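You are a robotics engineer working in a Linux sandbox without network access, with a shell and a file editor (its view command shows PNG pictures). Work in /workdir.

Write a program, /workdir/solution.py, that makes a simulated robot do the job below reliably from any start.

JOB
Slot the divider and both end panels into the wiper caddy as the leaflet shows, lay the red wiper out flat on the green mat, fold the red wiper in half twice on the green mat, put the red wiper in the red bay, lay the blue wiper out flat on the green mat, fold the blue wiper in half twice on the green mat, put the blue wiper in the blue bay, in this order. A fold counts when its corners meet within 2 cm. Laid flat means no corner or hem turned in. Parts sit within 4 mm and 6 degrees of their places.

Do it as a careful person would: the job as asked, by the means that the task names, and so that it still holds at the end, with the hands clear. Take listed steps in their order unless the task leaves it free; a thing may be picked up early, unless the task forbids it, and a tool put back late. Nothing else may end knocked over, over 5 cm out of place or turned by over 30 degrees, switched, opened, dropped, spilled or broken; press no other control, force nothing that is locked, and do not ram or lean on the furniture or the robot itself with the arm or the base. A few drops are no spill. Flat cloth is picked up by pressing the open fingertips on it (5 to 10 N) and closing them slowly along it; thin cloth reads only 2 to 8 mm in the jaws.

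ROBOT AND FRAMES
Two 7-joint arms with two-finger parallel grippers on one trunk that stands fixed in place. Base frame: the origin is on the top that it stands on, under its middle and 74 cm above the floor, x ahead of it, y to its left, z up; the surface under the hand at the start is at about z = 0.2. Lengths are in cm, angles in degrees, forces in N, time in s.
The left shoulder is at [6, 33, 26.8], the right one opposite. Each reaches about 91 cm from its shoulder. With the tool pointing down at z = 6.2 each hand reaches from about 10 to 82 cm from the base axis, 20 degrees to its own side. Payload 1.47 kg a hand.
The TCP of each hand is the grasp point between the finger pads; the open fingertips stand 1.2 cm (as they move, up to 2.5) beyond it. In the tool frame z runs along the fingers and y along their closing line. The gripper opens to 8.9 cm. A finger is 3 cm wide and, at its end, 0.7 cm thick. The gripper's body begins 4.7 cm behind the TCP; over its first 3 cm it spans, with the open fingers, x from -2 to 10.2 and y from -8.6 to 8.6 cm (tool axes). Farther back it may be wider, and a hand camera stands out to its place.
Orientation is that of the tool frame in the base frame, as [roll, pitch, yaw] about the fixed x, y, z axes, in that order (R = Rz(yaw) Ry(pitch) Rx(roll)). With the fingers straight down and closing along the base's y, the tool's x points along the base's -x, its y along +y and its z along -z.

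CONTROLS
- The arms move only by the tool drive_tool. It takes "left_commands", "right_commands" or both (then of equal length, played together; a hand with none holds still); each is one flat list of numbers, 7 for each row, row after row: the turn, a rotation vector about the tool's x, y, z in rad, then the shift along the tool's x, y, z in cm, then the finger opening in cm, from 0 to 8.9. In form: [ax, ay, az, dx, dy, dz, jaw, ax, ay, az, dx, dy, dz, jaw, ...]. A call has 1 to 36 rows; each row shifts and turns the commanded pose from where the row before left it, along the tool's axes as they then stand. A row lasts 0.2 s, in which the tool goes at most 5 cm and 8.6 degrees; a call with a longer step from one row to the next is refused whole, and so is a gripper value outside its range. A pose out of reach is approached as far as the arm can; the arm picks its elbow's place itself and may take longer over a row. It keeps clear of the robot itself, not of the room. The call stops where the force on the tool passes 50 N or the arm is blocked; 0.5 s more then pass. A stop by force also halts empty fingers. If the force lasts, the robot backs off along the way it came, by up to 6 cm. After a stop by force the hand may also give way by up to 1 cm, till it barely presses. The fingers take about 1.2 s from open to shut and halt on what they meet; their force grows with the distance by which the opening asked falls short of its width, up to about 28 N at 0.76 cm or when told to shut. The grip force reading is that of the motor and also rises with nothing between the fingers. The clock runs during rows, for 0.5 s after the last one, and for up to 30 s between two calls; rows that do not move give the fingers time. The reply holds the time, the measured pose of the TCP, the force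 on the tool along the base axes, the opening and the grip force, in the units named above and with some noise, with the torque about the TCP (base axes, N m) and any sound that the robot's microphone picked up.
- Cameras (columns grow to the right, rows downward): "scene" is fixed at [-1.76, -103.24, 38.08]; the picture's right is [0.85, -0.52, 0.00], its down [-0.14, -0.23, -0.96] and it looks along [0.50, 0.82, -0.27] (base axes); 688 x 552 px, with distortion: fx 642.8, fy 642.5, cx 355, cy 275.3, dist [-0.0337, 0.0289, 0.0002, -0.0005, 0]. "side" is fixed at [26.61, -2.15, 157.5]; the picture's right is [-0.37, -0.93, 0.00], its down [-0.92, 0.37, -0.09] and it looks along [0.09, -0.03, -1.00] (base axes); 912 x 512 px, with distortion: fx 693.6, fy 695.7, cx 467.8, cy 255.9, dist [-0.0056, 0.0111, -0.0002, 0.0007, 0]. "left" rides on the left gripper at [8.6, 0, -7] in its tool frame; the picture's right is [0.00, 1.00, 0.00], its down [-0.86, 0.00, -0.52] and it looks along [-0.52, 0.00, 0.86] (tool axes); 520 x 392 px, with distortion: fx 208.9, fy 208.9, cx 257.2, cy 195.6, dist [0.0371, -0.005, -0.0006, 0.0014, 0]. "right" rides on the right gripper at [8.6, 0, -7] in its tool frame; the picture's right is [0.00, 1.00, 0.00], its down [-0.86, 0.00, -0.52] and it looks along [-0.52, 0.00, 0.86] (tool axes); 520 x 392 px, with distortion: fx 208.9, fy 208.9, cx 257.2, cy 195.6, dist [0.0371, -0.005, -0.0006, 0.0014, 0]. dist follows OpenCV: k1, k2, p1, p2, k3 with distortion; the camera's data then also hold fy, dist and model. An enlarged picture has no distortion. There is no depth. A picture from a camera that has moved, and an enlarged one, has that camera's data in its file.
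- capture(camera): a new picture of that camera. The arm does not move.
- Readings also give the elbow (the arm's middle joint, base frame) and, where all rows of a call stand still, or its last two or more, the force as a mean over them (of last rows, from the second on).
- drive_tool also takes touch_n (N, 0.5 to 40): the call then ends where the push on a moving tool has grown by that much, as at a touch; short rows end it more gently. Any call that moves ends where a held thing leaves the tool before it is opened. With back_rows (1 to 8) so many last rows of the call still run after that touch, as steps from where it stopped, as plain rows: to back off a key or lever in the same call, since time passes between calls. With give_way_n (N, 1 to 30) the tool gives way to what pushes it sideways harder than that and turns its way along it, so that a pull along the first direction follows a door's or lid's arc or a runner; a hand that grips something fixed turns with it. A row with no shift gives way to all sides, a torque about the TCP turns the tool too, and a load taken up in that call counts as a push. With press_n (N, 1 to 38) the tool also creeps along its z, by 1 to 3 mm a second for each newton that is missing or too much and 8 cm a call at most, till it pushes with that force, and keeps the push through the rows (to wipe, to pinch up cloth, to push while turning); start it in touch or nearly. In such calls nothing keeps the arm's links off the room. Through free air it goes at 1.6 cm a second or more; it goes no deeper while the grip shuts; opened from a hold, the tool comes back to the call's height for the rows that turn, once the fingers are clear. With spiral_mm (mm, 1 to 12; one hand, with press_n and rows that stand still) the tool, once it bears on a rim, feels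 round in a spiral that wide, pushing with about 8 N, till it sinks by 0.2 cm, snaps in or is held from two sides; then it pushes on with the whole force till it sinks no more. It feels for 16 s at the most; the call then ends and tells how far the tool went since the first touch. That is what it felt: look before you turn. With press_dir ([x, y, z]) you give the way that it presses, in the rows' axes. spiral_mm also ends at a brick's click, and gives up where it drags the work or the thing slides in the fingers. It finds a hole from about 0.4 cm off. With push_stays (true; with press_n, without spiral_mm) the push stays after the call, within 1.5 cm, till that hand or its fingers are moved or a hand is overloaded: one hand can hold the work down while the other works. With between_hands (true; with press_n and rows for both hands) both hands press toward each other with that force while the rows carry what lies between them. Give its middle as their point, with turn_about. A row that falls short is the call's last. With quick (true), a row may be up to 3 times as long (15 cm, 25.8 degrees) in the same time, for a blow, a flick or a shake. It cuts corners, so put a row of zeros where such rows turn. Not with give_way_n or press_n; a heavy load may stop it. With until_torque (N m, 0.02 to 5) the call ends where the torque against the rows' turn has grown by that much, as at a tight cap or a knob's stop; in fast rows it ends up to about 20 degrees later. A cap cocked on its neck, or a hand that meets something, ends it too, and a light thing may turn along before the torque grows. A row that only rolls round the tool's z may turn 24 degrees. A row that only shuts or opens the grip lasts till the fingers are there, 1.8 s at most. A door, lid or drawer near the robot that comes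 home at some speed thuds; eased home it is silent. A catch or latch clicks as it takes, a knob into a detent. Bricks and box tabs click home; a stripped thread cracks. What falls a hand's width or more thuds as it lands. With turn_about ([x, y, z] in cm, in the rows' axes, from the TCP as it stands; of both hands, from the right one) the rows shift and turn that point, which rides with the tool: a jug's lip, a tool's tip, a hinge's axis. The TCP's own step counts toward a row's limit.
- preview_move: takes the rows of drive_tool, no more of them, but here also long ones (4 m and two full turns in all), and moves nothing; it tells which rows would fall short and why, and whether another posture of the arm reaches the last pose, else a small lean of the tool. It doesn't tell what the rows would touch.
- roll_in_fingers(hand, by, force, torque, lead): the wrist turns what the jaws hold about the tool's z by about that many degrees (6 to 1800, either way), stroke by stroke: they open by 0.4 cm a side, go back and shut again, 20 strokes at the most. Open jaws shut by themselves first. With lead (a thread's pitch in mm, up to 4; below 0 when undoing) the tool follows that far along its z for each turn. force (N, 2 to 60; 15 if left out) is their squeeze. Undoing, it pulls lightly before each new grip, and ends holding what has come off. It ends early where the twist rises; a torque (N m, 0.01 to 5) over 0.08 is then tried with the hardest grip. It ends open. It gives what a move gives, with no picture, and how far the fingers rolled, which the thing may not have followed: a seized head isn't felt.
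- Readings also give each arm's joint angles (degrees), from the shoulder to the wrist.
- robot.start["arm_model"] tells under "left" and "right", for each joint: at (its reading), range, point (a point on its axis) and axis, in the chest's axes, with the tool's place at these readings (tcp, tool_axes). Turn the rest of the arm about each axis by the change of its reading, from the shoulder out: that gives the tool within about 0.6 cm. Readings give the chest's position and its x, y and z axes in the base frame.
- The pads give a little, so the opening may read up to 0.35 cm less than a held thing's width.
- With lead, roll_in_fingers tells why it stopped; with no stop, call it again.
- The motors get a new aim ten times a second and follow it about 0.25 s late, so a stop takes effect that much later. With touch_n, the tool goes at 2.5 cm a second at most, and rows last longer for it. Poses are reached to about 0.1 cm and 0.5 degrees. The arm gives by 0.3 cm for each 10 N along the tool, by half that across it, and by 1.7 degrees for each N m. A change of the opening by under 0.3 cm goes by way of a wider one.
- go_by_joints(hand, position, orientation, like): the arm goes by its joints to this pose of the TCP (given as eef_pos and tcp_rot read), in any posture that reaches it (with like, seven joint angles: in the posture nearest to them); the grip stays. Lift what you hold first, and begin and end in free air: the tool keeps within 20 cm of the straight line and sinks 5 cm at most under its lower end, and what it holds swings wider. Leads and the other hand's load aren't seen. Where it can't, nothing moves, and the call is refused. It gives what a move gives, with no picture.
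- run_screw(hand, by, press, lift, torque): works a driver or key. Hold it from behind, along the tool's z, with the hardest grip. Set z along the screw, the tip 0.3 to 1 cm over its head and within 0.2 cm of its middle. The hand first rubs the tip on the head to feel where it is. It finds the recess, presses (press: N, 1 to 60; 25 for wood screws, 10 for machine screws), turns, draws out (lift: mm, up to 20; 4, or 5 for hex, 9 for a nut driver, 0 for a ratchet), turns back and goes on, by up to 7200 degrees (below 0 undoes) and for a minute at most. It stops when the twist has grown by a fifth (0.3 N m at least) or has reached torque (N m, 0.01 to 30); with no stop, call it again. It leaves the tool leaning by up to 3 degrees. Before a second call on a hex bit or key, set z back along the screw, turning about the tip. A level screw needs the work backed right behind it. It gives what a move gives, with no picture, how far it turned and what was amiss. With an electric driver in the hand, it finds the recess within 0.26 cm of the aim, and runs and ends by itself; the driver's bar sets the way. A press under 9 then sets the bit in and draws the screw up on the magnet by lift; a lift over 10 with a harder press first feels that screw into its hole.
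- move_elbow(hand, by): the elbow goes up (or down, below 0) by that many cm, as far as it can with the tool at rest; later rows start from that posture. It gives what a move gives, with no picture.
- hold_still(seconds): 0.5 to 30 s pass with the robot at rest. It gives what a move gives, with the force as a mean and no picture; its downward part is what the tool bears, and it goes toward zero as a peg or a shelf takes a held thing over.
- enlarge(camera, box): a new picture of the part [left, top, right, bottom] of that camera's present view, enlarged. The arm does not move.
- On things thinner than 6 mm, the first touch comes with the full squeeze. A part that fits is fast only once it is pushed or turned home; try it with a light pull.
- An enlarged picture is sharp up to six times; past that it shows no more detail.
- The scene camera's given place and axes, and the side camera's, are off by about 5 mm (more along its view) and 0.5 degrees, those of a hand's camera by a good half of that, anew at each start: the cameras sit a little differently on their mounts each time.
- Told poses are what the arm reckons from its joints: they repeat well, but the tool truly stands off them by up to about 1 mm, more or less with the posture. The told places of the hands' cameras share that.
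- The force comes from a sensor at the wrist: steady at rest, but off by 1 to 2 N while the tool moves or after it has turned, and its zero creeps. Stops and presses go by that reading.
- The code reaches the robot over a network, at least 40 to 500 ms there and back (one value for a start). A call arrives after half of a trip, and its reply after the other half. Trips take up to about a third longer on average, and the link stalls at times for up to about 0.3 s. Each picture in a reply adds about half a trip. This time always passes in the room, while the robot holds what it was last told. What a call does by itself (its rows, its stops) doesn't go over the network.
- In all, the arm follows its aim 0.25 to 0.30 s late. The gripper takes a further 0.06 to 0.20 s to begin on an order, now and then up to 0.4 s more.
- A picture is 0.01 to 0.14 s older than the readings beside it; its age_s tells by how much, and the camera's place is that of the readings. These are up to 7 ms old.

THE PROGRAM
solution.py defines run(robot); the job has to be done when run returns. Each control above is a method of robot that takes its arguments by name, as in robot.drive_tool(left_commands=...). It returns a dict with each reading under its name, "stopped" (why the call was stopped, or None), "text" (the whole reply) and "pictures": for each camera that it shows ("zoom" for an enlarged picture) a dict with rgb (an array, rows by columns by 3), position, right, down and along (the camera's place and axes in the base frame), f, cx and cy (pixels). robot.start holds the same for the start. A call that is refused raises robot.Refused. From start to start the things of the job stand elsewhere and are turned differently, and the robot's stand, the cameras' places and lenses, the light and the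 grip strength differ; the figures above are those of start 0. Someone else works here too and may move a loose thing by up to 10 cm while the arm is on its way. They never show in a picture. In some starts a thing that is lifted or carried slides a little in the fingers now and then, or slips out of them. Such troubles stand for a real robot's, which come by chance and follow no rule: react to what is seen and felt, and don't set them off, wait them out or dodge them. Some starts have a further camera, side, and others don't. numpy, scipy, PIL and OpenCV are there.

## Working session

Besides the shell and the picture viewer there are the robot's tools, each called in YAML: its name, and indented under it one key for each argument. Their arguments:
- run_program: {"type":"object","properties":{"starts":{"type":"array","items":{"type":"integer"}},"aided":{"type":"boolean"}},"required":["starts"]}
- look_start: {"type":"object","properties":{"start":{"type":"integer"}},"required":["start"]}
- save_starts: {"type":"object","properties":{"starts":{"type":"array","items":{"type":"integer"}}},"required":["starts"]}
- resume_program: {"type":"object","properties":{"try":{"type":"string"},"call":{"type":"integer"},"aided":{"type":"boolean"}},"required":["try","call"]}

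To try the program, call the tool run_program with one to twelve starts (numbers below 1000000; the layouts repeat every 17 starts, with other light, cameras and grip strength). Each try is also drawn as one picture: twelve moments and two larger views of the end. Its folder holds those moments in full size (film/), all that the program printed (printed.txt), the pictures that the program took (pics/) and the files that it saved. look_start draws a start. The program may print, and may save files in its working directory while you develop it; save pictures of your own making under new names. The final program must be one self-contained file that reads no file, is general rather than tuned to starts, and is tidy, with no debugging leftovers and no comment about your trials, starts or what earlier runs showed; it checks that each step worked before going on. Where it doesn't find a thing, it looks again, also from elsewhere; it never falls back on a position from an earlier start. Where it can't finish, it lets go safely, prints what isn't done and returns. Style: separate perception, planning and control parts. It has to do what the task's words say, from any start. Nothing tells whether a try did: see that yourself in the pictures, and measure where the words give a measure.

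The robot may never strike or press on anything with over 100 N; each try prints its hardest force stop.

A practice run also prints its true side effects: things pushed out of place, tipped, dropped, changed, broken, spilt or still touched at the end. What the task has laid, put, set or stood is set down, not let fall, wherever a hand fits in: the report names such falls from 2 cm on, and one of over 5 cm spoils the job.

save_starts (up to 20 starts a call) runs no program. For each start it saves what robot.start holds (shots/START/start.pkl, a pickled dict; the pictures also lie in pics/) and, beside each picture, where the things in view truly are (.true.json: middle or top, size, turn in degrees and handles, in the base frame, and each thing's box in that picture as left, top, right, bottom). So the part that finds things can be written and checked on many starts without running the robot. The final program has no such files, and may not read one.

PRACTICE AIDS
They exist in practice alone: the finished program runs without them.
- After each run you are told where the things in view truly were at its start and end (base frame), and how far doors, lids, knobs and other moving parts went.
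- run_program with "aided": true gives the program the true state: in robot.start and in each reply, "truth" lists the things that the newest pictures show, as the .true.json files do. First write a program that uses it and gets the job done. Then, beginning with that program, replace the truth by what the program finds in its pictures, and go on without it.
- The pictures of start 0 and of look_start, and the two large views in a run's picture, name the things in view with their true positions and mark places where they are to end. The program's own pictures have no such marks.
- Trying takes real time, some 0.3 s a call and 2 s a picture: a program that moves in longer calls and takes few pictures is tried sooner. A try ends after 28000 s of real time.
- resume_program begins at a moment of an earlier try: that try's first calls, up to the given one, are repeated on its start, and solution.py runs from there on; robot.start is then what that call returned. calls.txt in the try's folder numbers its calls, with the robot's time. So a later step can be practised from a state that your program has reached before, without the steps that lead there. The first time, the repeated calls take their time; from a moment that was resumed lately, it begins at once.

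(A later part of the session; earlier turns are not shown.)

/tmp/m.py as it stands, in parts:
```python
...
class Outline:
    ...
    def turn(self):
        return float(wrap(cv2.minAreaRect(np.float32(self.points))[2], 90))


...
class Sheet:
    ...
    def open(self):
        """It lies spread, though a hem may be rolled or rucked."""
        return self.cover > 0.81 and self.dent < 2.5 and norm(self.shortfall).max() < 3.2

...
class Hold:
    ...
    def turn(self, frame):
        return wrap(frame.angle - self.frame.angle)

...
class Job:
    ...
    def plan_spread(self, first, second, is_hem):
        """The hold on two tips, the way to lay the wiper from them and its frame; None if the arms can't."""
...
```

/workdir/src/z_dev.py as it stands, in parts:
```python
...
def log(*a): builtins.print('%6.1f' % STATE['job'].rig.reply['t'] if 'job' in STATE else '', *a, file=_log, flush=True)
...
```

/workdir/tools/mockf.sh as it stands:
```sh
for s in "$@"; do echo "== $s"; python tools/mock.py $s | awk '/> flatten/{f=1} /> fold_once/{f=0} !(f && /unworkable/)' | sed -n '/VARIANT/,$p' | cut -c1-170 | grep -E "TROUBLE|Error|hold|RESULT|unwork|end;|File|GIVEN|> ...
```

run_program:
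  starts: [0,1,2,3,4,5,6,7,9,12,14,16]
  aided: true

```text
start 0: the program ran to its end; ended at 769 s after 417 calls; force stops 0; side effects: none; picture: runs/029_start0/film.png
truly, at the start (base frame, cm): caddy end panel middle [24.2, -4.3, 4.5], turned -141.0 degrees; caddy divider middle [24.1, -22.2, 2.7], turned 8.0 degrees; caddy end panel middle [41.3, -18.9, 4.5], turned -111.0 degrees; red wiper middle [25.8, 26.7, 1.8], its own corners [[33.6, 17.7, 0.1], [29.2, 27.1, 0.1], [24.3, 36.8, 0.1], [23.5, 18.6, 0.6]], 24% lying open; green mat top [47.3, -19.0, 0.2], turned 90.0 degrees; red bay top [32.6, -41.0, 0.6], turned 90.0 degrees; blue wiper middle [53.6, 26.9, 1.7], its own corners [[60.3, 21.1, 0.1], [55.9, 27.6, 0.1], [44.2, 37.1, 0.1], [54.5, 22.0, 2.5]], 24% lying open; blue bay top [50.4, -41.0, 0.6], turned 90.0 degrees; wiper caddy leaflet middle [61.0, -8.4, 13.5], turned -91.0 degrees; wiper caddy middle [41.5, -41.0, 3.0], turned -90.0 degrees
truly, at the end (base frame, cm): caddy end panel middle [23.7, -40.9, 4.9], turned -90.0 degrees; caddy divider middle [41.6, -41.0, 3.1], turned 90.0 degrees; caddy end panel middle [59.3, -40.8, 4.9], turned -90.0 degrees; red wiper middle [34.8, -44.3, 2.3], its own corners [[27.3, -38.0, 0.7], [29.0, -34.5, 0.9], [40.8, -48.0, 3.4], [41.3, -39.4, 1.3]], 25% lying open; green mat top [47.3, -19.0, 0.2], turned 90.0 degrees; red bay top [32.6, -41.0, 0.6], turned 90.0 degrees; blue wiper middle [53.6, 26.9, 1.7], its own corners [[60.3, 21.1, 0.1], [55.9, 27.6, 0.1], [44.2, 37.1, 0.1], [54.5, 22.0, 2.5]], 24% lying open; blue bay top [50.4, -41.0, 0.6], turned 90.0 degrees; wiper caddy middle [41.5, -41.0, 3.0], turned -90.0 degrees; red hose plug middle [32.2, -58.6, 0.8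], turned 0.0 degrees; red hose plug middle [24.2, -58.6, 0.8], turned 0.0 degrees; blue hose plug middle [36.2, -64.1, 0.8], turned 0.0 degrees; blue hose plug middle [28.2, -64.1, 0.8], turned 0.0 degrees; yellow hose plug middle [40.2, -70.6, 0.8], turned 0.0 degrees

start 1: the program ran to its end; ended at 1069 s after 507 calls; force stops 0; side effects: none; picture: runs/029_start1/film.png
truly, at the start (base frame, cm): caddy end panel middle [24.4, 17.2, 4.5], turned -65.0 degrees; caddy divider middle [33.5, 17.5, 2.7], turned -90.0 degrees; caddy end panel middle [39.8, 21.9, 4.5], turned -101.0 degrees; red wiper middle [26.6, 66.8, 1.5], its own corners [[33.6, 58.0, 0.1], [30.1, 69.7, 0.1], [23.1, 75.2, 0.1], [26.1, 56.8, 0.1]], 31% lying open; green mat top [47.2, 16.0, 0.2], turned 90.0 degrees; red bay top [32.6, -6.0, 0.6], turned 90.0 degrees; blue wiper middle [57.4, 59.4, 1.3], its own corners [[60.5, 51.7, 0.1], [59.1, 59.2, 0.1], [51.5, 72.2, 0.1], [64.9, 64.2, 0.3]], 29% lying open; blue bay top [50.4, -6.0, 0.6], turned 90.0 degrees; wiper caddy middle [41.5, -6.0, 3.0], turned -90.0 degrees; wiper caddy leaflet middle [61.2, 27.1, 13.5], turned -86.0 degrees; red hose plug middle [32.2, -23.6, 0.8], turned 0.0 degrees; red hose plug middle [24.2, -23.6, 0.8], turned 0.0 degrees; blue hose plug middle [36.2, -29.1, 0.8], turned 0.0 degrees
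truly, at the end (base frame, cm): caddy end panel middle [23.8, -5.9, 4.9], turned -90.0 degrees; caddy divider middle [41.4, -6.0, 3.1], turned -90.0 degrees; caddy end panel middle [59.4, -5.9, 4.9], turned 90.0 degrees; red wiper middle [36.5, 26.3, 0.5], its own corners [[22.6, 39.9, 0.3], [23.2, 12.9, 0.3], [49.3, 12.7, 0.3], [48.9, 38.8, 0.3]], 96% lying open; green mat top [47.2, 16.0, 0.2], turned 90.0 degrees; red bay top [32.6, -6.0, 0.6], turned 90.0 degrees; blue wiper middle [57.4, 59.4, 1.3], its own corners [[60.5, 51.7, 0.1], [59.1, 59.2, 0.1], [51.5, 72.2, 0.1], [64.9, 64.2, 0.3]], 29% lying open; blue bay top [50.4, -6.0, 0.6], turned 90.0 degrees; wiper caddy middle [41.5, -6.0, 3.0], turned -90.0 degrees; wiper caddy leaflet middle [61.2, 27.1, 13.5], turned -86.0 degrees; red hose plug middle [24.2, -23.6, 0.8], turned 0.0 degrees; red hose plug middle [32.2, -23.6, 0.8], turned 0.0 degrees

start 2: the program ran to its end; ended at 596 s after 333 calls; force stops 0; side effects: none; picture: runs/029_start2/film.png
truly, at the start (base frame, cm): caddy end panel middle [22.1, 10.6, 4.5], turned -141.0 degrees; caddy divider middle [33.1, 14.1, 2.7], turned -89.0 degrees; caddy end panel middle [42.9, 12.2, 4.5], turned 126.0 degrees; red wiper middle [24.7, 58.3, 1.9], its own corners [[26.5, 47.4, 0.1], [28.6, 57.8, 0.1], [28.3, 65.0, 0.1], [19.0, 51.0, 1.1]], 22% lying open; green mat top [47.3, 6.0, 0.2], turned 90.0 degrees; red bay top [32.6, -16.0, 0.6], turned 90.0 degrees; blue wiper middle [48.6, 58.7, 1.7], its own corners [[55.7, 53.1, 0.1], [51.6, 59.7, 0.1], [41.6, 69.6, 0.1], [43.7, 51.8, 0.1]], 27% lying open; blue bay top [50.4, -16.0, 0.6], turned 90.0 degrees; wiper caddy leaflet middle [61.6, 16.7, 13.5], turned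 -88.0 degrees; wiper caddy middle [41.5, -16.0, 3.0], turned -90.0 degrees
truly, at the end (base frame, cm): caddy end panel middle [23.7, -15.9, 4.9], turned -90.0 degrees; caddy divider middle [41.6, -16.0, 3.1], turned -90.0 degrees; caddy end panel middle [59.2, -15.9, 4.9], turned 90.0 degrees; red wiper middle [32.4, -15.3, 1.1], its own corners [[25.7, -20.7, 1.5], [25.8, -21.9, 1.0], [25.3, -22.1, 0.9], [26.4, -20.3, 2.3]], 26% lying open; green mat top [47.3, 6.0, 0.2], turned 90.0 degrees; red bay top [32.6, -16.0, 0.6], turned 90.0 degrees; blue wiper middle [48.6, 58.7, 1.7], its own corners [[55.7, 53.1, 0.1], [51.6, 59.7, 0.1], [41.6, 69.6, 0.1], [43.7, 51.8, 0.1]], 27% lying open; blue bay top [50.4, -16.0, 0.6], turned 90.0 degrees; wiper caddy middle [41.5, -16.0, 3.0], turned -90.0 degrees; red hose plug middle [24.2, -33.6, 0.8], turned 0.0 degrees; red hose plug middle [32.2, -33.6, 0.8], turned 0.0 degrees; blue hose plug middle [28.2, -39.1, 0.8], turned 0.0 degrees; blue hose plug middle [36.2, -39.1, 0.8], turned 0.0 degrees; yellow hose plug middle [40.2, -45.6, 0.8], turned 0.0 degrees

start 3: the program ran to its end; ended at 730 s after 380 calls; force stops 0; side effects: none; picture: runs/029_start3/film.png
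truly, at the start (base frame, cm): caddy end panel middle [14.8, -17.3, 4.3], turned -69.0 degrees; caddy divider middle [32.6, -12.7, 2.7], turned -108.0 degrees; caddy end panel middle [46.4, -9.1, 4.5], turned -79.0 degrees; red wiper middle [24.8, 32.2, 1.8], its own corners [[31.3, 23.4, 0.1], [29.3, 35.7, 0.1], [24.4, 39.7, 0.5], [21.5, 26.3, 0.1]], 22% lying open; green mat top [47.3, -14.0, 0.2], turned 90.0 degrees; red bay top [32.6, -36.0, 0.6], turned 90.0 degrees; blue wiper middle [49.8, 26.6, 2.3], its own corners [[55.6, 20.0, 0.1], [50.6, 27.8, 0.1], [39.9, 36.8, 0.4], [52.4, 22.9, 4.0]], 19% lying open; blue bay top [50.4, -36.0, 0.6], turned 90.0 degrees; wiper caddy leaflet middle [63.1, -2.0, 13.5], turned -89.0 degrees; wiper caddy middle [41.5, -36.0, 3.0], turned -90.0 degrees
truly, at the end (base frame, cm): caddy end panel middle [23.6, -36.1, 4.9], turned -90.0 degrees; caddy divider middle [41.5, -36.0, 3.1], turned -90.0 degrees; caddy end panel middle [59.3, -35.9, 4.9], turned -90.0 degrees; red wiper middle [35.6, -2.3, 0.8], its own corners [[30.1, 10.3, 0.7], [28.9, 11.4, 0.3], [30.4, -11.6, 0.3], [30.4, -14.5, 0.3]], 44% lying open; green mat top [47.3, -14.0, 0.2], turned 90.0 degrees; red bay top [32.6, -36.0, 0.6], turned 90.0 degrees; blue wiper middle [49.8, 26.6, 2.3], its own corners [[55.6, 20.0, 0.1], [50.6, 27.8, 0.1], [39.9, 36.8, 0.4], [52.4, 22.9, 4.0]], 19% lying open; blue bay top [50.4, -36.0, 0.6], turned 90.0 degrees; wiper caddy leaflet middle [63.1, -2.0, 13.5], turned -89.0 degrees

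start 4: the program ran to its end; ended at 817 s after 405 calls; force stops 0; side effects: none; picture: runs/029_start4/film.png
truly, at the start (base frame, cm): caddy end panel middle [33.7, 2.2, 4.5], turned -95.0 degrees; caddy divider middle [26.9, -6.1, 2.7], turned -80.0 degrees; caddy end panel middle [41.9, -5.1, 4.5], turned -85.0 degrees; red wiper middle [25.4, 42.4, 2.4], its own corners [[29.9, 32.9, 0.1], [28.5, 42.2, 0.1], [25.5, 51.0, 0.1], [27.3, 38.0, 2.9]], 16% lying open; green mat top [42.3, -9.0, 0.2], turned 90.0 degrees; red bay top [27.6, -31.0, 0.6], turned 90.0 degrees; blue wiper middle [49.2, 39.0, 1.7], its own corners [[57.4, 37.2, 0.1], [50.4, 41.9, 0.1], [40.3, 47.1, 0.1], [49.8, 33.3, 3.4]], 21% lying open; blue bay top [45.4, -31.0, 0.6], turned 90.0 degrees; wiper caddy leaflet middle [56.9, 1.8, 13.5], turned -94.0 degrees; wiper caddy middle [36.5, -31.0, 3.0], turned -90.0 degrees
truly, at the end (base frame, cm): caddy end panel middle [18.6, -31.0, 4.9], turned -90.0 degrees; caddy divider middle [36.6, -31.1, 3.1], turned -90.0 degrees; caddy end panel middle [54.2, -31.0, 4.9], turned -90.0 degrees; red wiper middle [26.9, 1.6, 0.5], its own corners [[39.2, 15.8, 0.7], [15.1, 14.1, 0.2], [14.7, -12.8, 0.2], [39.7, -10.9, 1.5]], 92% lying open; green mat top [42.3, -9.0, 0.2], turned 90.0 degrees; red bay top [27.6, -31.0, 0.6], turned 90.0 degrees; blue wiper middle [49.2, 39.0, 1.7], its own corners [[57.4, 37.2, 0.1], [50.4, 41.9, 0.1], [40.3, 47.1, 0.1], [49.8, 33.3, 3.4]], 21% lying open; blue bay top [45.4, -31.0, 0.6], turned 90.0 degrees; wiper caddy middle [36.5, -31.0, 3.0], turned -90.0 degrees; red hose plug middle [19.2, -48.6, 0.8], turned 0.0 degrees; red hose plug middle [27.2, -48.6, 0.8], turned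 0.0 degrees; wiper caddy leaflet middle [58.1, 1.6, 13.5], turned -91.0 degrees

start 5: the program ran to its end; ended at 860 s after 410 calls; force stops 0; side effects: none; picture: runs/029_start5/film.png
truly, at the start (base frame, cm): caddy end panel middle [28.5, -9.9, 4.5], turned 96.0 degrees; caddy divider middle [46.7, -6.4, 2.7], turned 87.0 degrees; caddy end panel middle [38.1, -8.2, 4.5], turned -63.0 degrees; red wiper middle [25.2, 35.0, 2.0], its own corners [[29.1, 24.6, 0.5], [30.3, 35.7, 0.1], [27.5, 42.6, 0.1], [19.1, 31.7, 1.4]], 20% lying open; green mat top [47.3, -9.0, 0.2], turned 90.0 degrees; red bay top [32.6, -31.0, 0.6], turned 90.0 degrees; blue wiper middle [47.9, 37.7, 1.7], its own corners [[53.6, 32.9, 0.1], [49.3, 39.5, 0.1], [41.7, 49.3, 0.1], [40.0, 30.9, 0.1]], 27% lying open; blue bay top [50.4, -31.0, 0.6], turned 90.0 degrees; wiper caddy leaflet middle [62.7, 1.3, 13.5], turned -88.0 degrees; wiper caddy middle [41.5, -31.0, 3.0], turned -90.0 degrees
truly, at the end (base frame, cm): caddy end panel middle [23.7, -31.1, 4.9], turned 90.0 degrees; caddy divider middle [41.6, -30.9, 3.1], turned 90.0 degrees; caddy end panel middle [59.3, -31.0, 4.9], turned -90.0 degrees; red wiper middle [37.5, 0.6, 0.4], its own corners [[24.3, -13.8, 0.4], [23.1, 13.9, 0.8], [50.5, 14.9, 0.5], [51.7, -12.0, 0.8]], 99% lying open; green mat top [47.3, -9.0, 0.2], turned 90.0 degrees; red bay top [32.6, -31.0, 0.6], turned 90.0 degrees; blue wiper middle [47.9, 37.7, 1.7], its own corners [[53.6, 32.9, 0.1], [49.3, 39.5, 0.1], [41.7, 49.3, 0.1], [40.0, 30.9, 0.1]], 27% lying open; blue bay top [50.4, -31.0, 0.6], turned 90.0 degrees; wiper caddy middle [41.5, -31.0, 3.0], turned -90.0 degrees; wiper caddy leaflet middle [62.7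, 1.3, 13.5], turned -88.0 degrees; red hose plug middle [32.2, -48.6, 0.8], turned 0.0 degrees; red hose plug middle [24.2, -48.6, 0.8], turned 0.0 degrees

start 6: the program ran to its end; ended at 878 s after 483 calls; force stops 0; side effects: none; picture: runs/029_start6/film.png
truly, at the start (base frame, cm): caddy end panel middle [9.3, 13.3, 4.4], turned 1.0 degrees; caddy divider middle [26.6, 11.4, 2.7], turned -62.0 degrees; caddy end panel middle [39.5, 19.4, 4.5], turned -97.0 degrees; red wiper middle [19.0, 59.4, 1.9], its own corners [[20.7, 49.0, 0.1], [24.4, 58.6, 0.1], [22.7, 67.1, 0.5], [15.8, 51.3, 0.4]], 21% lying open; green mat top [42.3, 11.0, 0.2], turned 90.0 degrees; red bay top [27.6, -11.0, 0.6], turned 90.0 degrees; blue wiper middle [46.6, 60.1, 1.7], its own corners [[51.1, 51.1, 0.1], [48.9, 59.4, 0.1], [42.0, 73.2, 0.1], [52.5, 61.0, 0.1]], 24% lying open; blue bay top [45.4, -11.0, 0.6], turned 90.0 degrees; wiper caddy leaflet middle [57.0, 21.9, 13.5], turned -87.0 degrees; wiper caddy middle [36.5, -11.0, 3.0], turned -90.0 degrees
truly, at the end (base frame, cm): caddy end panel middle [18.7, -11.1, 4.9], turned 90.0 degrees; caddy divider middle [36.4, -11.0, 3.1], turned -90.0 degrees; caddy end panel middle [54.3, -11.0, 4.9], turned -90.0 degrees; red wiper middle [29.6, 20.8, 1.1], its own corners [[33.6, 37.0, 1.3], [28.2, 13.6, 0.9], [34.6, 4.5, 0.3], [34.0, 15.4, 0.3]], 37% lying open; green mat top [42.3, 11.0, 0.2], turned 90.0 degrees; red bay top [27.6, -11.0, 0.6], turned 90.0 degrees; blue wiper middle [46.6, 60.1, 1.7], its own corners [[51.1, 51.1, 0.1], [48.9, 59.4, 0.1], [42.0, 73.2, 0.1], [52.5, 61.0, 0.1]], 24% lying open; blue bay top [45.4, -11.0, 0.6], turned 90.0 degrees; wiper caddy leaflet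 middle [57.0, 21.9, 13.5], turned -87.0 degrees

start 7: the program ran to its end; ended at 455 s after 329 calls; force stops 0; side effects: none; picture: runs/029_start7/film.png
truly, at the start (base frame, cm): caddy end panel middle [21.6, -24.5, 4.5], turned -87.0 degrees; caddy divider middle [27.4, -26.2, 2.7], turned -86.0 degrees; caddy end panel middle [38.3, -22.3, 4.5], turned -103.0 degrees; red wiper middle [19.4, 16.5, 1.8], its own corners [[25.9, 7.4, 0.1], [23.4, 17.1, 0.2], [16.8, 25.7, 0.1], [17.6, 7.4, 0.9]], 25% lying open; green mat top [42.3, -29.0, 0.2], turned 90.0 degrees; red bay top [27.6, -51.0, 0.6], turned 90.0 degrees; blue wiper middle [47.9, 16.2, 1.6], its own corners [[55.1, 9.0, 0.1], [49.9, 16.0, 0.1], [42.8, 28.9, 0.1], [40.2, 9.3, 0.1]], 30% lying open; blue bay top [45.4, -51.0, 0.6], turned 90.0 degrees; wiper caddy leaflet middle [58.4, -18.0, 13.5], turned -90.0 degrees; wiper caddy middle [36.5, -51.0, 3.0], turned -90.0 degrees; red hose plug middle [27.2, -68.6, 0.8], turned 0.0 degrees; blue hose plug middle [31.2, -74.1, 0.8], turned 0.0 degrees
truly, at the end (base frame, cm): caddy end panel middle [24.2, -35.0, 7.5], turned -104.0 degrees; caddy divider middle [36.5, -51.1, 3.1], turned -90.0 degrees; caddy end panel middle [54.3, -50.9, 4.9], turned -90.0 degrees; red wiper middle [19.4, 16.5, 1.8], its own corners [[25.9, 7.4, 0.1], [23.4, 17.1, 0.2], [16.8, 25.7, 0.1], [17.6, 7.4, 0.9]], 25% lying open; green mat top [42.3, -29.0, 0.2], turned 90.0 degrees; red bay top [27.6, -51.0, 0.6], turned 90.0 degrees; blue wiper middle [47.9, 16.2, 1.6], its own corners [[55.1, 9.0, 0.1], [49.9, 16.0, 0.1], [42.8, 28.9, 0.1], [40.2, 9.3, 0.1]], 30% lying open; blue bay top [45.4, -51.0, 0.6], turned 90.0 degrees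; wiper caddy middle [36.5, -51.0, 3.0], turned -90.0 degrees; red hose plug middle [27.2, -68.6, 0.8], turned 0.0 degrees; red hose plug middle [19.2, -68.6, 0.8], turned 0.0 degrees; blue hose plug middle [31.2, -74.1, 0.8], turned 0.0 degrees; blue hose plug middle [23.2, -74.1, 0.8], turned 0.0 degrees; yellow hose plug middle [35.2, -80.6, 0.8], turned 0.0 degrees

start 9: the program ran to its end; ended at 744 s after 382 calls; force stops 1, the hardest at 53 N; side effects: none; picture: runs/029_start9/film.png
truly, at the start (base frame, cm): caddy end panel middle [17.9, -23.1, 4.5], turned -80.0 degrees; caddy divider middle [26.9, -29.4, 2.7], turned 110.0 degrees; caddy end panel middle [40.8, -19.0, 4.5], turned 63.0 degrees; red wiper middle [24.9, 21.8, 2.3], its own corners [[30.1, 11.8, 0.1], [27.6, 23.7, 0.1], [23.3, 30.2, 0.1], [25.2, 15.1, 0.7]], 18% lying open; green mat top [42.3, -29.0, 0.2], turned 90.0 degrees; red bay top [27.6, -51.0, 0.6], turned 90.0 degrees; blue wiper middle [50.1, 14.7, 1.7], its own corners [[58.5, 10.4, 0.1], [52.7, 15.8, 0.1], [41.5, 24.7, 0.1], [47.6, 6.4, 0.1]], 29% lying open; blue bay top [45.4, -51.0, 0.6], turned 90.0 degrees; wiper caddy leaflet middle [58.4, -18.0, 13.5], turned -90.0 degrees; wiper caddy middle [36.5, -51.0, 3.0], turned -90.0 degrees; red hose plug middle [27.2, -68.6, 0.8], turned 0.0 degrees; blue hose plug middle [31.2, -74.1, 0.8], turned 0.0 degrees
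truly, at the end (base frame, cm): caddy end panel middle [18.6, -50.9, 4.9], turned 90.0 degrees; caddy divider middle [36.5, -51.0, 3.1], turned 91.0 degrees; caddy end panel middle [54.4, -51.0, 4.9], turned -90.0 degrees; red wiper middle [33.5, -11.5, 0.5], its own corners [[39.9, -25.4, 0.5], [39.4, -25.0, 0.6], [39.8, 2.7, 0.4], [40.3, 2.0, 0.3]], 50% lying open; green mat top [42.3, -29.0, 0.2], turned 90.0 degrees; red bay top [27.6, -51.0, 0.6], turned 90.0 degrees; blue wiper middle [50.1, 14.7, 1.7], its own corners [[58.5, 10.4, 0.1], [52.7, 15.8, 0.1], [41.5, 24.7, 0.1], [47.6, 6.4, 0.1]], 29% lying open; blue bay top [45.4, -51.0, 0.6], turned 90.0 degrees; wiper caddy leaflet middle [59.4, -18.1, 13.5], turned -87.0 degrees; wiper caddy middle [36.5, -51.0, 3.0], turned -90.0 degrees; red hose plug middle [27.2, -68.6, 0.8], turned 0.0 degrees; red hose plug middle [19.2, -68.6, 0.8], turned 0.0 degrees; blue hose plug middle [31.2, -74.1, 0.8], turned 0.0 degrees; blue hose plug middle [23.2, -74.1, 0.8], turned 0.0 degrees

start 12: the program ran to its end; ended at 822 s after 414 calls; force stops 0; side effects: none; picture: runs/029_start12/film.png
truly, at the start (base frame, cm): caddy end panel middle [30.2, 3.1, 4.5], turned 78.0 degrees; caddy divider middle [10.2, -6.7, 2.5], turned 75.0 degrees; caddy end panel middle [42.8, 2.0, 4.5], turned -108.0 degrees; red wiper middle [27.8, 40.0, 2.0], its own corners [[32.9, 30.8, 0.1], [32.4, 41.0, 0.1], [27.8, 48.3, 0.1], [28.5, 31.5, 1.0]], 19% lying open; green mat top [47.3, -4.0, 0.2], turned 90.0 degrees; red bay top [32.6, -26.0, 0.6], turned 90.0 degrees; blue wiper middle [55.4, 47.7, 1.6], its own corners [[62.7, 41.0, 0.1], [55.3, 46.1, 0.1], [50.8, 57.8, 0.1], [58.5, 55.6,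 0.1]], 26% lying open; blue bay top [50.4, -26.0, 0.6], turned 90.0 degrees; wiper caddy leaflet middle [62.8, 7.1, 13.5], turned -87.0 degrees; wiper caddy middle [41.5, -26.0, 3.0], turned -90.0 degrees
truly, at the end (base frame, cm): caddy end panel middle [23.6, -26.0, 4.9], turned 90.0 degrees; caddy divider middle [41.4, -25.9, 3.1], turned 90.0 degrees; caddy end panel middle [59.3, -25.9, 4.9], turned 90.0 degrees; red wiper middle [43.7, 5.0, 0.9], its own corners [[45.2, 23.2, 0.4], [32.0, 5.0, 0.5], [44.6, -9.3, 0.3], [38.4, 6.0, 1.0]], 43% lying open; green mat top [47.3, -4.0, 0.2], turned 90.0 degrees; red bay top [32.6, -26.0, 0.6], turned 90.0 degrees; blue wiper middle [55.4, 47.7, 1.6], its own corners [[62.7, 41.0, 0.1], [55.3, 46.1, 0.1], [50.8, 57.8, 0.1], [58.5, 55.6, 0.1]], 26% lying open; blue bay top [50.4, -26.0, 0.6], turned 90.0 degrees; wiper caddy leaflet middle [62.8, 7.1, 13.5], turned -87.0 degrees; wiper caddy middle [41.5, -26.0, 3.0], turned -90.0 degrees; red hose plug middle [32.2, -43.6, 0.8], turned 0.0 degrees

start 14: the program ran to its end; ended at 665 s after 378 calls; force stops 0; side effects: none; picture: runs/029_start14/film.png
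truly, at the start (base frame, cm): caddy end panel middle [20.4, -16.2, 4.4], turned 27.0 degrees; caddy divider middle [34.5, -25.3, 2.7], turned 81.0 degrees; caddy end panel middle [48.0, -15.7, 4.5], turned -100.0 degrees; red wiper middle [25.6, 23.3, 1.8], its own corners [[32.1, 13.6, 0.1], [29.0, 25.7, 0.1], [23.1, 33.1, 0.1], [23.0, 14.1, 1.4]], 23% lying open; green mat top [47.3, -24.0, 0.2], turned 90.0 degrees; red bay top [32.6, -46.0, 0.6], turned 90.0 degrees; blue wiper middle [56.1, 22.1, 1.6], its own corners [[63.5, 14.5, 0.2], [58.9, 21.6, 0.1], [49.2, 33.8, 0.1], [56.0, 18.0, 2.8]], 25% lying open; blue bay top [50.4, -46.0, 0.6], turned 90.0 degrees; wiper caddy middle [41.5, -46.0, 3.0], turned -90.0 degrees; wiper caddy leaflet middle [63.5, -12.3, 13.5], turned -91.0 degrees
truly, at the end (base frame, cm): caddy end panel middle [23.8, -46.1, 4.9], turned -90.0 degrees; caddy divider middle [41.5, -46.0, 3.1], turned 90.0 degrees; caddy end panel middle [59.3, -45.9, 4.9], turned -90.0 degrees; red wiper middle [32.9, -46.4, 1.6], its own corners [[26.1, -41.4, 0.7], [29.9, -39.6, 2.2], [28.2, -39.6, 2.7], [25.2, -40.8, 1.5]], 25% lying open; green mat top [47.3, -24.0, 0.2], turned 90.0 degrees; red bay top [32.6, -46.0, 0.6], turned 90.0 degrees; blue wiper middle [56.1, 22.1, 1.6], its own corners [[63.5, 14.5, 0.2], [58.9, 21.6, 0.1], [49.2, 33.8, 0.1], [56.0, 18.0, 2.8]], 25% lying open; blue bay top [50.4, -46.0, 0.6], turned 90.0 degrees; wiper caddy middle [41.5, -46.0, 3.0], turned -90.0 degrees; red hose plug middle [24.2, -63.6, 0.8], turned 0.0 degrees; red hose plug middle [32.2, -63.6, 0.8], turned 0.0 degrees; blue hose plug middle [28.2, -69.1, 0.8], turned 0.0 degrees; blue hose plug middle [36.2, -69.1, 0.8], turned 0.0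 degrees; yellow hose plug middle [40.2, -75.6, 0.8], turned 0.0 degrees

start 16: the program ran to its end; ended at 1184 s after 623 calls; force stops 0; side effects: none; picture: runs/029_start16/film.png
truly, at the start (base frame, cm): caddy end panel middle [25.4, -15.9, 4.5], turned -90.0 degrees; caddy divider middle [38.7, -3.8, 2.7], turned -78.0 degrees; caddy end panel middle [40.1, -21.2, 4.5], turned -1.0 degrees; red wiper middle [28.6, 33.9, 2.2], its own corners [[34.9, 24.5, 0.1], [30.6, 37.2, 0.1], [25.6, 42.6, 0.1], [31.2, 30.5, 2.5]], 17% lying open; green mat top [47.3, -14.0, 0.2], turned 90.0 degrees; red bay top [32.6, -36.0, 0.6], turned 90.0 degrees; blue wiper middle [52.1, 36.6, 1.7], its own corners [[55.4, 28.7, 0.1], [54.0, 36.6, 0.1], [46.5, 48.7, 0.7], [59.0, 40.0, 3.0]], 26% lying open; blue bay top [50.4, -36.0, 0.6], turned 90.0 degrees; wiper caddy leaflet middle [63.4, -3.0, 13.5], turned -90.0 degrees; wiper caddy middle [41.5, -36.0, 3.0], turned -90.0 degrees
truly, at the end (base frame, cm): caddy end panel middle [23.8, -36.0, 4.9], turned -90.0 degrees; caddy divider middle [41.6, -36.0, 3.1], turned -90.0 degrees; caddy end panel middle [59.4, -35.9, 4.9], turned -90.0 degrees; red wiper middle [32.8, -37.3, 1.5], its own corners [[27.1, -32.5, 0.7], [27.6, -32.1, 4.0], [29.4, -30.0, 2.6], [25.8, -32.4, 1.0]], 24% lying open; green mat top [47.3, -14.0, 0.2], turned 90.0 degrees; red bay top [32.6, -36.0, 0.6], turned 90.0 degrees; blue wiper middle [52.1, 36.6, 1.7], its own corners [[55.4, 28.7, 0.1], [54.0, 36.6, 0.1], [46.5, 48.7, 0.7], [59.0, 40.0, 3.0]], 26% lying open; blue bay top [50.4, -36.0, 0.6], turned 90.0 degrees; wiper caddy middle [41.5, -36.0, 3.0], turned -90.0 degrees; red hose plug middle [32.2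, -53.6, 0.8], turned 0.0 degrees; red hose plug middle [24.2, -53.6, 0.8], turned 0.0 degrees; blue hose plug middle [36.2, -59.1, 0.8], turned 0.0 degrees; blue hose plug middle [28.2, -59.1, 0.8], turned 0.0 degrees; yellow hose plug middle [40.2, -65.6, 0.8], turned 0.0 degrees
```

```bash
cd /workdir; cp -r src old/src_029; cat > tools/seq.sh <<'EOF'
# seq.sh prefix starts...: one line per start of the flattening sequence
p=$1; shift
for s in "$@"; do echo "== $s"; sed -n '/VARIANT/,$p' runs/${p}_start$s/log.txt | grep -E "see_wiper|plan_spread.*hem|> slide_sheet|> draw_out|TROUBLE|> fold_|> stow|GIVEN|^ *[0-9.]+ end;" | sed -E 's/ +see_wiper #([0-9]+) . cover/ #\1/; s/ short / s/; s/ open.*//; s/ +plan_spread \[[^]]*\] \[[^]]*\]/ P/; s/ turn.*//; s/^ *[0-9.]+//; s/TROUBLE in/!/; s/, /,/g; s/ ang [0-9]+ [0-9]+//; s/ size //; s/ dent //; s/hem True/H/; s/hem False/D/; s/> slide_sheet [a-z]+ (-?[0-9]\.[0-9])[0-9]*/SL\1/; s/> draw_out [a-z]+/KITE/; s/^ *//' | awk '/^#/{ if ($2+0<0.8) print $1, substr($2,1,4); else print; next} {print}' | cut -c1-56 | tr '\n' ';'; echo; done
EOF
sh tools/seq.sh 029 0 1 2 3 4 5 6 9 12 14 16
```

```text
== 0
#17 0.23;KITE;#19 0.42;P off 0.1 2.6 D;#21 0.51;P off 2.3 0.3 H;#23 0.878[1.0,0.6,0.6,1.3][25.1,26.7] s2.1;SL5.7;#25 0.996[0.3,0.4,0.2,0.4][27.4,27.2] s0.7;> fold_once red;#29 0.48;> fold_again red;! fold_again a pose was out of reach;GIVEN UP a pose was out of reach;#32 0.48;P off 12.8 11.7 H;#34 0.55;P off 0.5 0.1 H;#37 0.51;P off 9.9 11.1 H;#39 0.67;P off 0.3 0.3 H;#41 0.956[1.0,0.3,0.7,1.6][26.8,26.8] s0.8;SL2.5;#43 1.005[0.4,0.2,0.5,0.2][27.4,27.5] s0.2;SL3.5;#45 1.003[0.3,0.2,0.2,0.2][27.6,27.5] s0.3;> fold_once red;#49 0.50;> fold_again red;#57 0.22;> stow red;end; real 1917;
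== 1
#29 0.31;KITE;#31 0.29;P off 0.1 3.3 D;#33 0.34;KITE;#35 0.48;P off 4.0 3.9 D;#37 0.38;P off 4.9 0.6 H;! spread a pose was out of reach;#39 0.28;KITE;#41 0.39;P off 0.1 5.3 D;#43 0.40;P off 1.7 0.3 H;#45 0.814[0.4,1.2,2.2,2.5][21.9,25.4] s5.2;P off 0.2 0.1 H;#47 0.856[0.3,1.6,1.1,0.8][23.3,25.5] s3.1;P off 1.1 0.5 H;#49 0.943[1.6,0.5,0.6,0.8][26.3,25.7] s2.0;P off 0.0 0.1 H;#51 0.886[0.6,1.4,1.4,0.4][23.7,26.6] s2.3;SL-6.4;! slide_sheet stopped in row 7 (right hand): the arm was;#53 0.943[0.5,1.5,0.9,0.6][25.5,26.7] s1.5;P off 0.0 0.0 H;#55 0.918[0.5,0.3,1.0,0.9][25.5,26.7] s1.9;SL4.9;#58 0.976[0.8,0.6,0.5,0.5][27.2,26.7] s1.0;P off 0.2 0.2 H;#60 0.885[0.5,1.3,0.3,0.4][23.8,27.5] s2.2;SL-6.1;! slide_sheet stopped in row 9 (right hand): the arm was;! flatten the red wiper does not come to lie flat;GIVEN UP the red wiper does not come to lie flat;end; real 2369;
== 2
#18 0.22;KITE;#20 0.43;P off 0.1 0.2 D;#22 0.43;P off 0.6 0.2 H;#24 0.862[0.7,0.5,1.6,1.3][25.0,26.7] s2.2;SL6.4;#27 0.950[0.2,0.3,1.1,0.4][26.8,27.2] s1.1;SL2.2;#30 0.972[0.2,0.5,0.8,0.2][27.4,27.3] s0.6;P off 0.4 0.2 H;#32 0.884[0.7,0.7,0.5,0.1][24.5,28.4] s2.0;SL-5.4;#34 0.995[0.2,0.1,0.6,0.3][27.5,27.2] s0.3;SL2.0;#36 0.998[0.2,0.6,0.6,0.3][27.8,27.1] s0.4;> fold_once red;#40 0.51;> fold_again red;#48 0.25;> stow red;end; real 1359;
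== 3
#20 0.22;KITE;#22 0.29;P off 0.5 0.2 D;#24 0.33;KITE;#26 0.57;P off 2.6 0.4 D;#28 0.43;P off 5.7 0.8 H;#30 0.73;P off 0.2 0.3 H;#32 0.861[0.9,1.6,1.6,0.5][24.6,26.7] s2.0;SL-5.3;#34 0.993[0.5,0.5,0.5,0.4][27.3,27.6] s0.3;> fold_once red;#38 0.48;> fold_again red;! fold_again stopped in row 5 (right hand): the held thi;GIVEN UP stopped in row 5 (right hand): the held thing l;#41 0.49;P off 0.2 0.1 H;#44 0.929[1.9,0.4,0.3,1.0][25.4,26.6] s2.3;SL4.9;#47 0.994[0.5,0.2,0.3,0.4][27.5,27.4] s0.3;> fold_once red;#51 0.46;> fold_again red;#56 0.42;> fold_again red;! fold_again the hands do not reach the end of the wiper;GIVEN UP the hands do not reach the end of the wiper;end; real 1730;
== 4
#17 0.15;KITE;#19 0.33;P off 0.6 0.1 D;#21 0.37;P off 0.4 2.5 H;! tauten stopped in row 4 (left hand): the held thing le;! spread stopped in row 4 (left hand): the held thing le;#23 0.20;KITE;#26 0.30;KITE;#28 0.40;P off 0.4 0.2 D;#30 0.42;P off 0.2 0.4 H;#32 0.46;P off 0.3 0.4 H;#35 0.44;KITE;#38 0.44;P off 0.5 1.8 D;#40 0.37;P off 0.4 0.2 H;#42 0.69;P off 1.4 0.5 H;#44 0.850[0.7,0.6,0.7,0.3][23.6,27.1] s2.4;SL-6.7;#47 0.980[0.6,0.5,0.3,0.3][27.2,27.3] s0.9;SL-2.5;#49 0.985[0.5,0.5,0.2,0.4][27.3,27.4] s0.8;SL-2.5;! slide_sheet the hem of the wiper is out of reach;#51 0.985[0.5,0.4,0.3,0.3][27.3,27.3] s0.8;P off 0.3 0.7 H;! flatten the red wiper does not come to lie flat;GIVEN UP the red wiper does not come to lie flat;end; real 2200;
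== 5
#18 0.18;KITE;#20 0.38;P off 0.4 0.4 D;#22 0.50;KITE;#24 0.52;P off 0.4 0.3 D;#26 0.65;P off 0.4 7.5 D;#28 0.52;P off 3.0 7.5 D;#30 0.33;P off 2.1 0.5 H;#34 0.63;P off 2.2 0.5 H;#36 0.900[0.2,0.3,2.9,0.5][25.1,25.6] s2.4;P off 2.9 0.3 H;#38 0.880[0.5,0.7,0.4,2.5][23.3,27.6] s2.3;SL6.7;#41 0.969[0.3,0.8,3.1,0.2][27.0,25.5] s2.3;P off 0.9 0.1 H;#43 0.891[0.3,1.6,2.6,0.5][23.7,26.2] s3.1;P off 2.9 0.2 H;#45 0.923[0.5,0.7,0.1,1.2][25.1,27.3] s2.4;SL2.9;#47 0.972[0.6,0.5,0.2,0.3][26.9,27.3] s1.0;SL-2.5;#49 0.996[0.6,0.6,0.3,0.4][27.5,27.4] s0.3;P off 0.2 0.2 H;#51 0.861[0.7,1.4,0.2,0.2][24.4,27.4] s1.8;SL-5.6;! flatten the red wiper does not come to lie flat;GIVEN UP the red wiper does not come to lie flat;end; real 1914;
== 6
#22 0.20;KITE;#24 0.42;P off 0.1 2.2 D;#26 0.39;P off 0.2 0.6 H;#28 0.75;P off 1.5 0.1 H;#30 0.816[0.7,2.9,0.7,1.1][22.6,25.2] s3.8;P off 0.9 0.5 H;! spread stopped in row 7 (left hand): the held thing le;#32 0.77;P off 3.5 0.1 H;! spread a pose was out of reach;#35 0.813[1.6,0.8,1.8,1.3][24.2,24.3] s3.7;KITE;#37 0.55;P off 0.0 1.4 D;#39 0.53;P off 2.3 4.1 H;#41 0.70;P off 1.1 0.4 H;#43 0.810[0.9,1.7,0.7,1.3][21.3,26.5] s4.8;P off 0.3 0.6 H;#45 0.851[1.2,1.3,1.2,0.9][23.2,26.9] s2.7;SL3.0;#47 0.928[0.7,0.9,0.8,1.3][25.8,26.8] s1.5;P off 0.1 0.1 H;#49 0.917[0.5,2.2,1.0,0.3][24.4,27.0] s1.9;SL-5.6;#52 0.949[0.3,0.8,0.9,2.4][27.2,26.5] s0.7;SL1.6;#54 0.983[0.3,0.3,0.8,1.3][27.5,26.9] s0.4;KITE;! flatten the red wiper does not come to lie flat;GIVEN UP the red wiper does not come to lie flat;end; real 2066;
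== 9
#18 0.18;KITE;#20 0.33;P off 0.2 4.1 D;#22 0.47;P off 0.4 0.5 H;#24 0.907[0.7,0.4,0.5,1.1][25.6,26.8] s1.7;SL4.7;#27 0.962[0.5,0.4,0.4,0.1][27.1,26.5] s1.0;SL-2.5;#29 0.978[0.6,0.4,0.2,0.2][27.4,26.6] s1.0;SL-1.5;#32 0.973[0.6,0.4,0.3,0.2][27.4,26.5] s1.1;P off 0.1 0.3 H;! spread stopped in row 9 (right hand): the force on the;#34 0.919[0.4,1.7,0.4,0.2][24.6,27.3] s2.4;SL5.0;#37 0.961[0.4,0.3,0.4,0.2][26.8,27.0] s1.0;SL-2.5;#41 0.984[0.7,0.3,0.2,0.2][27.1,27.4] s0.6;SL1.7;#44 0.967[0.4,0.3,0.2,0.1][27.1,27.0] s0.7;SL0.9;#47 0.961[0.4,0.5,0.2,0.2][27.1,27.0] s0.8;P off 0.4 0.2 H;#49 0.894[0.3,0.3,0.5,0.3][24.3,27.9] s2.0;SL-5.6;#52 0.972[0.5,0.4,0.3,0.2][26.8,27.0] s0.6;> fold_once red;#56 0.50;> fold_again red;! fold_again a pose was out of reach;GIVEN UP a pose was out of reach;end; real 1593;
== 12
#17 0.18;KITE;#19 0.34;P off 0.6 0.8 D;#22 0.26;P off 0.5 6.8 H;#24 0.29;P off 0.4 4.9 H;#27 0.25;P off 3.4 4.1 H;#29 0.29;P off 2.4 1.5 D;#33 0.26;P off 2.8 0.7 H;#35 0.24;P off 0.1 3.9 D;#37 0.32;KITE;#39 0.61;P off 0.3 2.8 D;#41 0.52;KITE;#43 0.43;P off 0.3 0.7 D;#45 0.47;P off 0.1 0.1 H;! spread a pose was out of reach;#49 0.46;KITE;#51 0.37;P off 0.2 0.0 D;#53 0.42;P off 0.2 3.4 H;! spread a pose was out of reach;! flatten the red wiper does not come to lie flat;GIVEN UP the red wiper does not come to lie flat;end; real 2361;
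== 14
#21 0.22;KITE;#23 0.27;P off 0.4 4.7 D;#25 0.32;P off 0.2 0.5 H;#27 0.70;P off 0.8 0.6 H;#30 0.886[1.4,2.2,0.9,0.4][23.6,27.0] s2.9;SL-7.0;#33 0.992[0.3,1.1,0.2,0.3][26.8,27.3] s1.3;SL-2.5;#36 0.990[0.4,1.0,0.2,0.3][26.8,27.3] s1.1;SL-1.6;#39 0.993[0.4,1.0,0.3,0.4][27.0,27.3] s1.1;P off 0.2 0.3 H;#41 0.880[0.7,1.1,0.2,1.2][23.8,27.6] s2.2;SL6.3;#43 1.002[0.2,0.2,0.2,0.5][27.6,27.7] s0.2;> fold_once red;#47 0.50;> fold_again red;#55 0.26;> stow red;end; real 1599;
== 16
#17 0.16;KITE;#19 0.39;P off 0.1 4.0 D;#21 0.47;P off 0.1 0.2 H;#23 0.837[0.6,0.3,1.2,0.6][23.2,27.5] s3.0;SL6.8;#26 0.966[0.3,1.5,0.3,0.2][27.5,27.1] s0.5;SL-2.5;#28 0.983[0.2,1.2,0.2,0.4][27.7,27.3] s0.4;SL-2.4;#30 0.991[0.3,0.2,0.3,0.3][27.4,27.4] s0.3;SL4.5;#32 1.012[0.2,0.4,0.2,0.2][27.8,27.7] s0.3;> fold_once red;#36 0.48;> fold_again red;! fold_again a pose was out of reach;GIVEN UP a pose was out of reach;#39 0.48;P off 13.4 11.3 H;#42 0.56;P off 0.3 0.3 H;#44 0.54;P off 0.2 9.3 H;#46 0.73;P off 1.6 0.1 H;#48 0.884[0.7,0.3,0.5,0.9][23.7,27.9] s2.0;SL6.1;#51 0.997[0.4,0.2,0.4,0.9][26.8,27.8] s0.6;SL2.5;#54 1.001[0.3,0.3,0.4,0.5][27.2,27.5] s0.3;SL1.1;#56 1.006[0.3,0.2,0.5,0.5][27.3,27.4] s0.3;P off 0.3 0.3 H;#58 0.887[0.2,0.6,0.5,0.5][24.1,27.6] s2.1;SL-5.9;#60 1.004[0.4,0.5,0.3,1.4][26.8,27.4] s1.0;SL1.9;#63 1.001[0.2,0.4,0.3,1.2][27.2,27.4] s0.5;P off 1.3 0.3 H;! spread a pose was out of reach;#65 1.000[0.2,0.4,0.3,1.4][27.1,27.4] s0.6;P off 1.0 0.1 H;#67 0.928[0.3,0.2,2.6,0.6][25.6,25.9] s1.8;P off 0.3 0.2 H;#69 0.891[0.4,0.5,0.5,0.2][24.2,28.0] s2.0;SL-5.6;#71 1.013[0.3,0.1,0.3,0.4][27.6,27.5] s0.2;> fold_once red;#75 0.50;> fold_again red;#80 0.44;> fold_again red;#84 0.40;> fold_again red;#91 0.23;> stow red;end; real 2848;
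```

```bash
cd /workdir; for s in 0 1 2 3 4 5 6 9 12 14 16; do echo "== $s"; grep -E "VARIANT|RESULT|LIFT" runs/029_start$s/log.txt | sed -E 's/ sides .*//; s/, /,/g; s/ +/ /g; s/TRUE.* open/open/' | cut -c1-170; done
```

```text
== 0
 156.2 VARIANT red V1 [] (-13.0,23.0)
 383.7 RESULT fold1 V1 #30 GAPS [0.5,0.9,27.0,27.2,27.6,27.8] box [13.8,28.6] area 363 open 0.48 top 1.9
 680.5 RESULT fold1 V1 #50 GAPS [0.6,0.7,27.4,27.4,27.6,27.6] box [13.8,28.3] area 380 open 0.51 top 1.4
 708.2 LIFT V1 #52 hem 1.08 spine 0.19 corners [[1.7,-6.3,5.2],[-1.3,-5.3,0.3]] gap 5.8
 739.6 RESULT fold2 V1 #58 GAPS [1.5,10.3,14.1,15.5,16.3,17.7] box [12.4,16.3] area 173 open 0.23 top 5.7
 768.9 RESULT bay (-13.0,23.0) #63 GAPS [3.9,8.9,13.2,14.1,17.0,18.1] open 0.25 top 6.6
== 1
 357.1 VARIANT red V2 ['V5','V1'] (-13.0,23.0)
== 2
 169.8 VARIANT red V3 [] (-13.0,23.0)
 505.1 RESULT fold1 V3 #41 GAPS [0.7,1.0,27.2,27.4,27.6,27.8] box [14.0,28.3] area 387 open 0.53 top 1.4
 533.1 LIFT V3 #43 hem 0.48 spine 0.45 corners [[2.3,5.9,5.9],[2.3,7.0,5.1]] gap 1.4
 565.7 RESULT fold2 V3 #49 GAPS [0.8,0.9,0.9,1.0,1.6,1.9] box [14.3,14.3] area 194 open 0.26 top 2.5
 595.9 RESULT bay (-13.0,23.0) #54 GAPS [0.5,1.1,1.3,1.6,2.1,2.5] open 0.26 top 3.0
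== 3
 179.4 VARIANT red V1 ['V3','V5'] (-7.0,23.0)
 515.1 RESULT fold1 V1 #39 GAPS [2.0,3.5,25.2,26.2,27.2,28.1] box [13.7,28.6] area 366 open 0.49 top 2.6
 689.3 RESULT fold1 V1 #52 GAPS [1.2,1.4,26.3,26.8,27.0,27.5] box [13.4,28.8] area 349 open 0.46 top 3.0
 715.0 LIFT V3 #54 hem 0.39 spine 0.27 corners [[1.7,5.4,3.8],[2.1,5.8,5.6]] gap 1.9
 729.8 RESULT probe V3 #56 GAPS [1.7,2.9,21.9,23.0,24.8,25.9] open 0.44 top 3.1
== 4
 180.7 VARIANT red V2 [] (-7.0,23.0)
== 5
 181.7 VARIANT red V3 ['V1','V5'] (-7.0,23.0)
== 6
 227.0 VARIANT red V1 [] (-13.0,23.0)
== 9
 205.7 VARIANT red V3 [] (-13.0,23.0)
 729.6 RESULT fold1 V3 #57 GAPS [0.6,0.9,27.0,27.4,27.7,28.1] box [13.9,28.5] area 380 open 0.5 top 1.8
== 12
 164.6 VARIANT red V1 ['V3','V5'] (-7.0,23.0)
== 14
 205.0 VARIANT red V2 [] (-7.0,23.0)
 577.5 RESULT fold1 V2 #48 GAPS [1.3,1.8,27.2,27.3,27.4,27.4] box [14.0,28.2] area 383 open 0.53 top 2.5
 602.0 LIFT V2 #50 hem 0.2 spine 0.32 corners [[0.9,-5.8,3.9],[0.6,-4.0,4.0]] gap 1.8
 637.2 RESULT fold2 V2 #56 GAPS [1.5,1.6,1.7,1.9,2.5,3.2] box [14.2,15.1] area 196 open 0.27 top 2.5
 665.2 RESULT bay (-7.0,23.0) #61 GAPS [1.3,1.8,3.4,3.4,4.5,4.9] open 0.25 top 3.6
== 16
 172.4 VARIANT red V3 ['V1','V5'] (-7.0,23.0)
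 459.7 RESULT fold1 V3 #37 GAPS [0.8,1.4,26.6,27.1,27.4,27.9] box [13.9,28.3] area 365 open 0.48 top 2.8
1011.8 RESULT fold1 V3 #76 GAPS [1.6,1.7,25.8,26.3,27.4,27.9] box [13.9,29.0] area 382 open 0.5 top 2.1
1039.8 LIFT V1 #78 hem 0.36 spine 0.36 corners [[2.0,-5.5,7.8],[1.0,-6.3,4.9]] gap 3.2
1055.1 RESULT probe V1 #80 GAPS [2.0,2.7,24.1,24.7,26.5,27.2] open 0.47 top 2.9
1078.9 LIFT V5 #82 hem 0.31 spine 0.28 corners [[1.0,5.9,4.4],[0.9,4.6,4.4]] gap 1.3
1094.5 RESULT probe V5 #84 GAPS [0.6,2.6,20.4,20.7,22.8,23.0] open 0.41 top 3.2
1116.5 LIFT V3 #86 hem 0.39 spine 0.48 corners [[1.7,-5.6,7.7],[1.0,-6.0,4.1]] gap 3.7
1152.8 RESULT fold2 V3 #92 GAPS [1.9,2.3,2.4,3.2,4.2,4.4] box [13.7,15.3] area 174 open 0.24 top 4.2
1183.3 RESULT bay (-7.0,23.0) #97 GAPS [1.3,3.1,3.4,3.5,3.9,4.6] open 0.24 top 4.6
```

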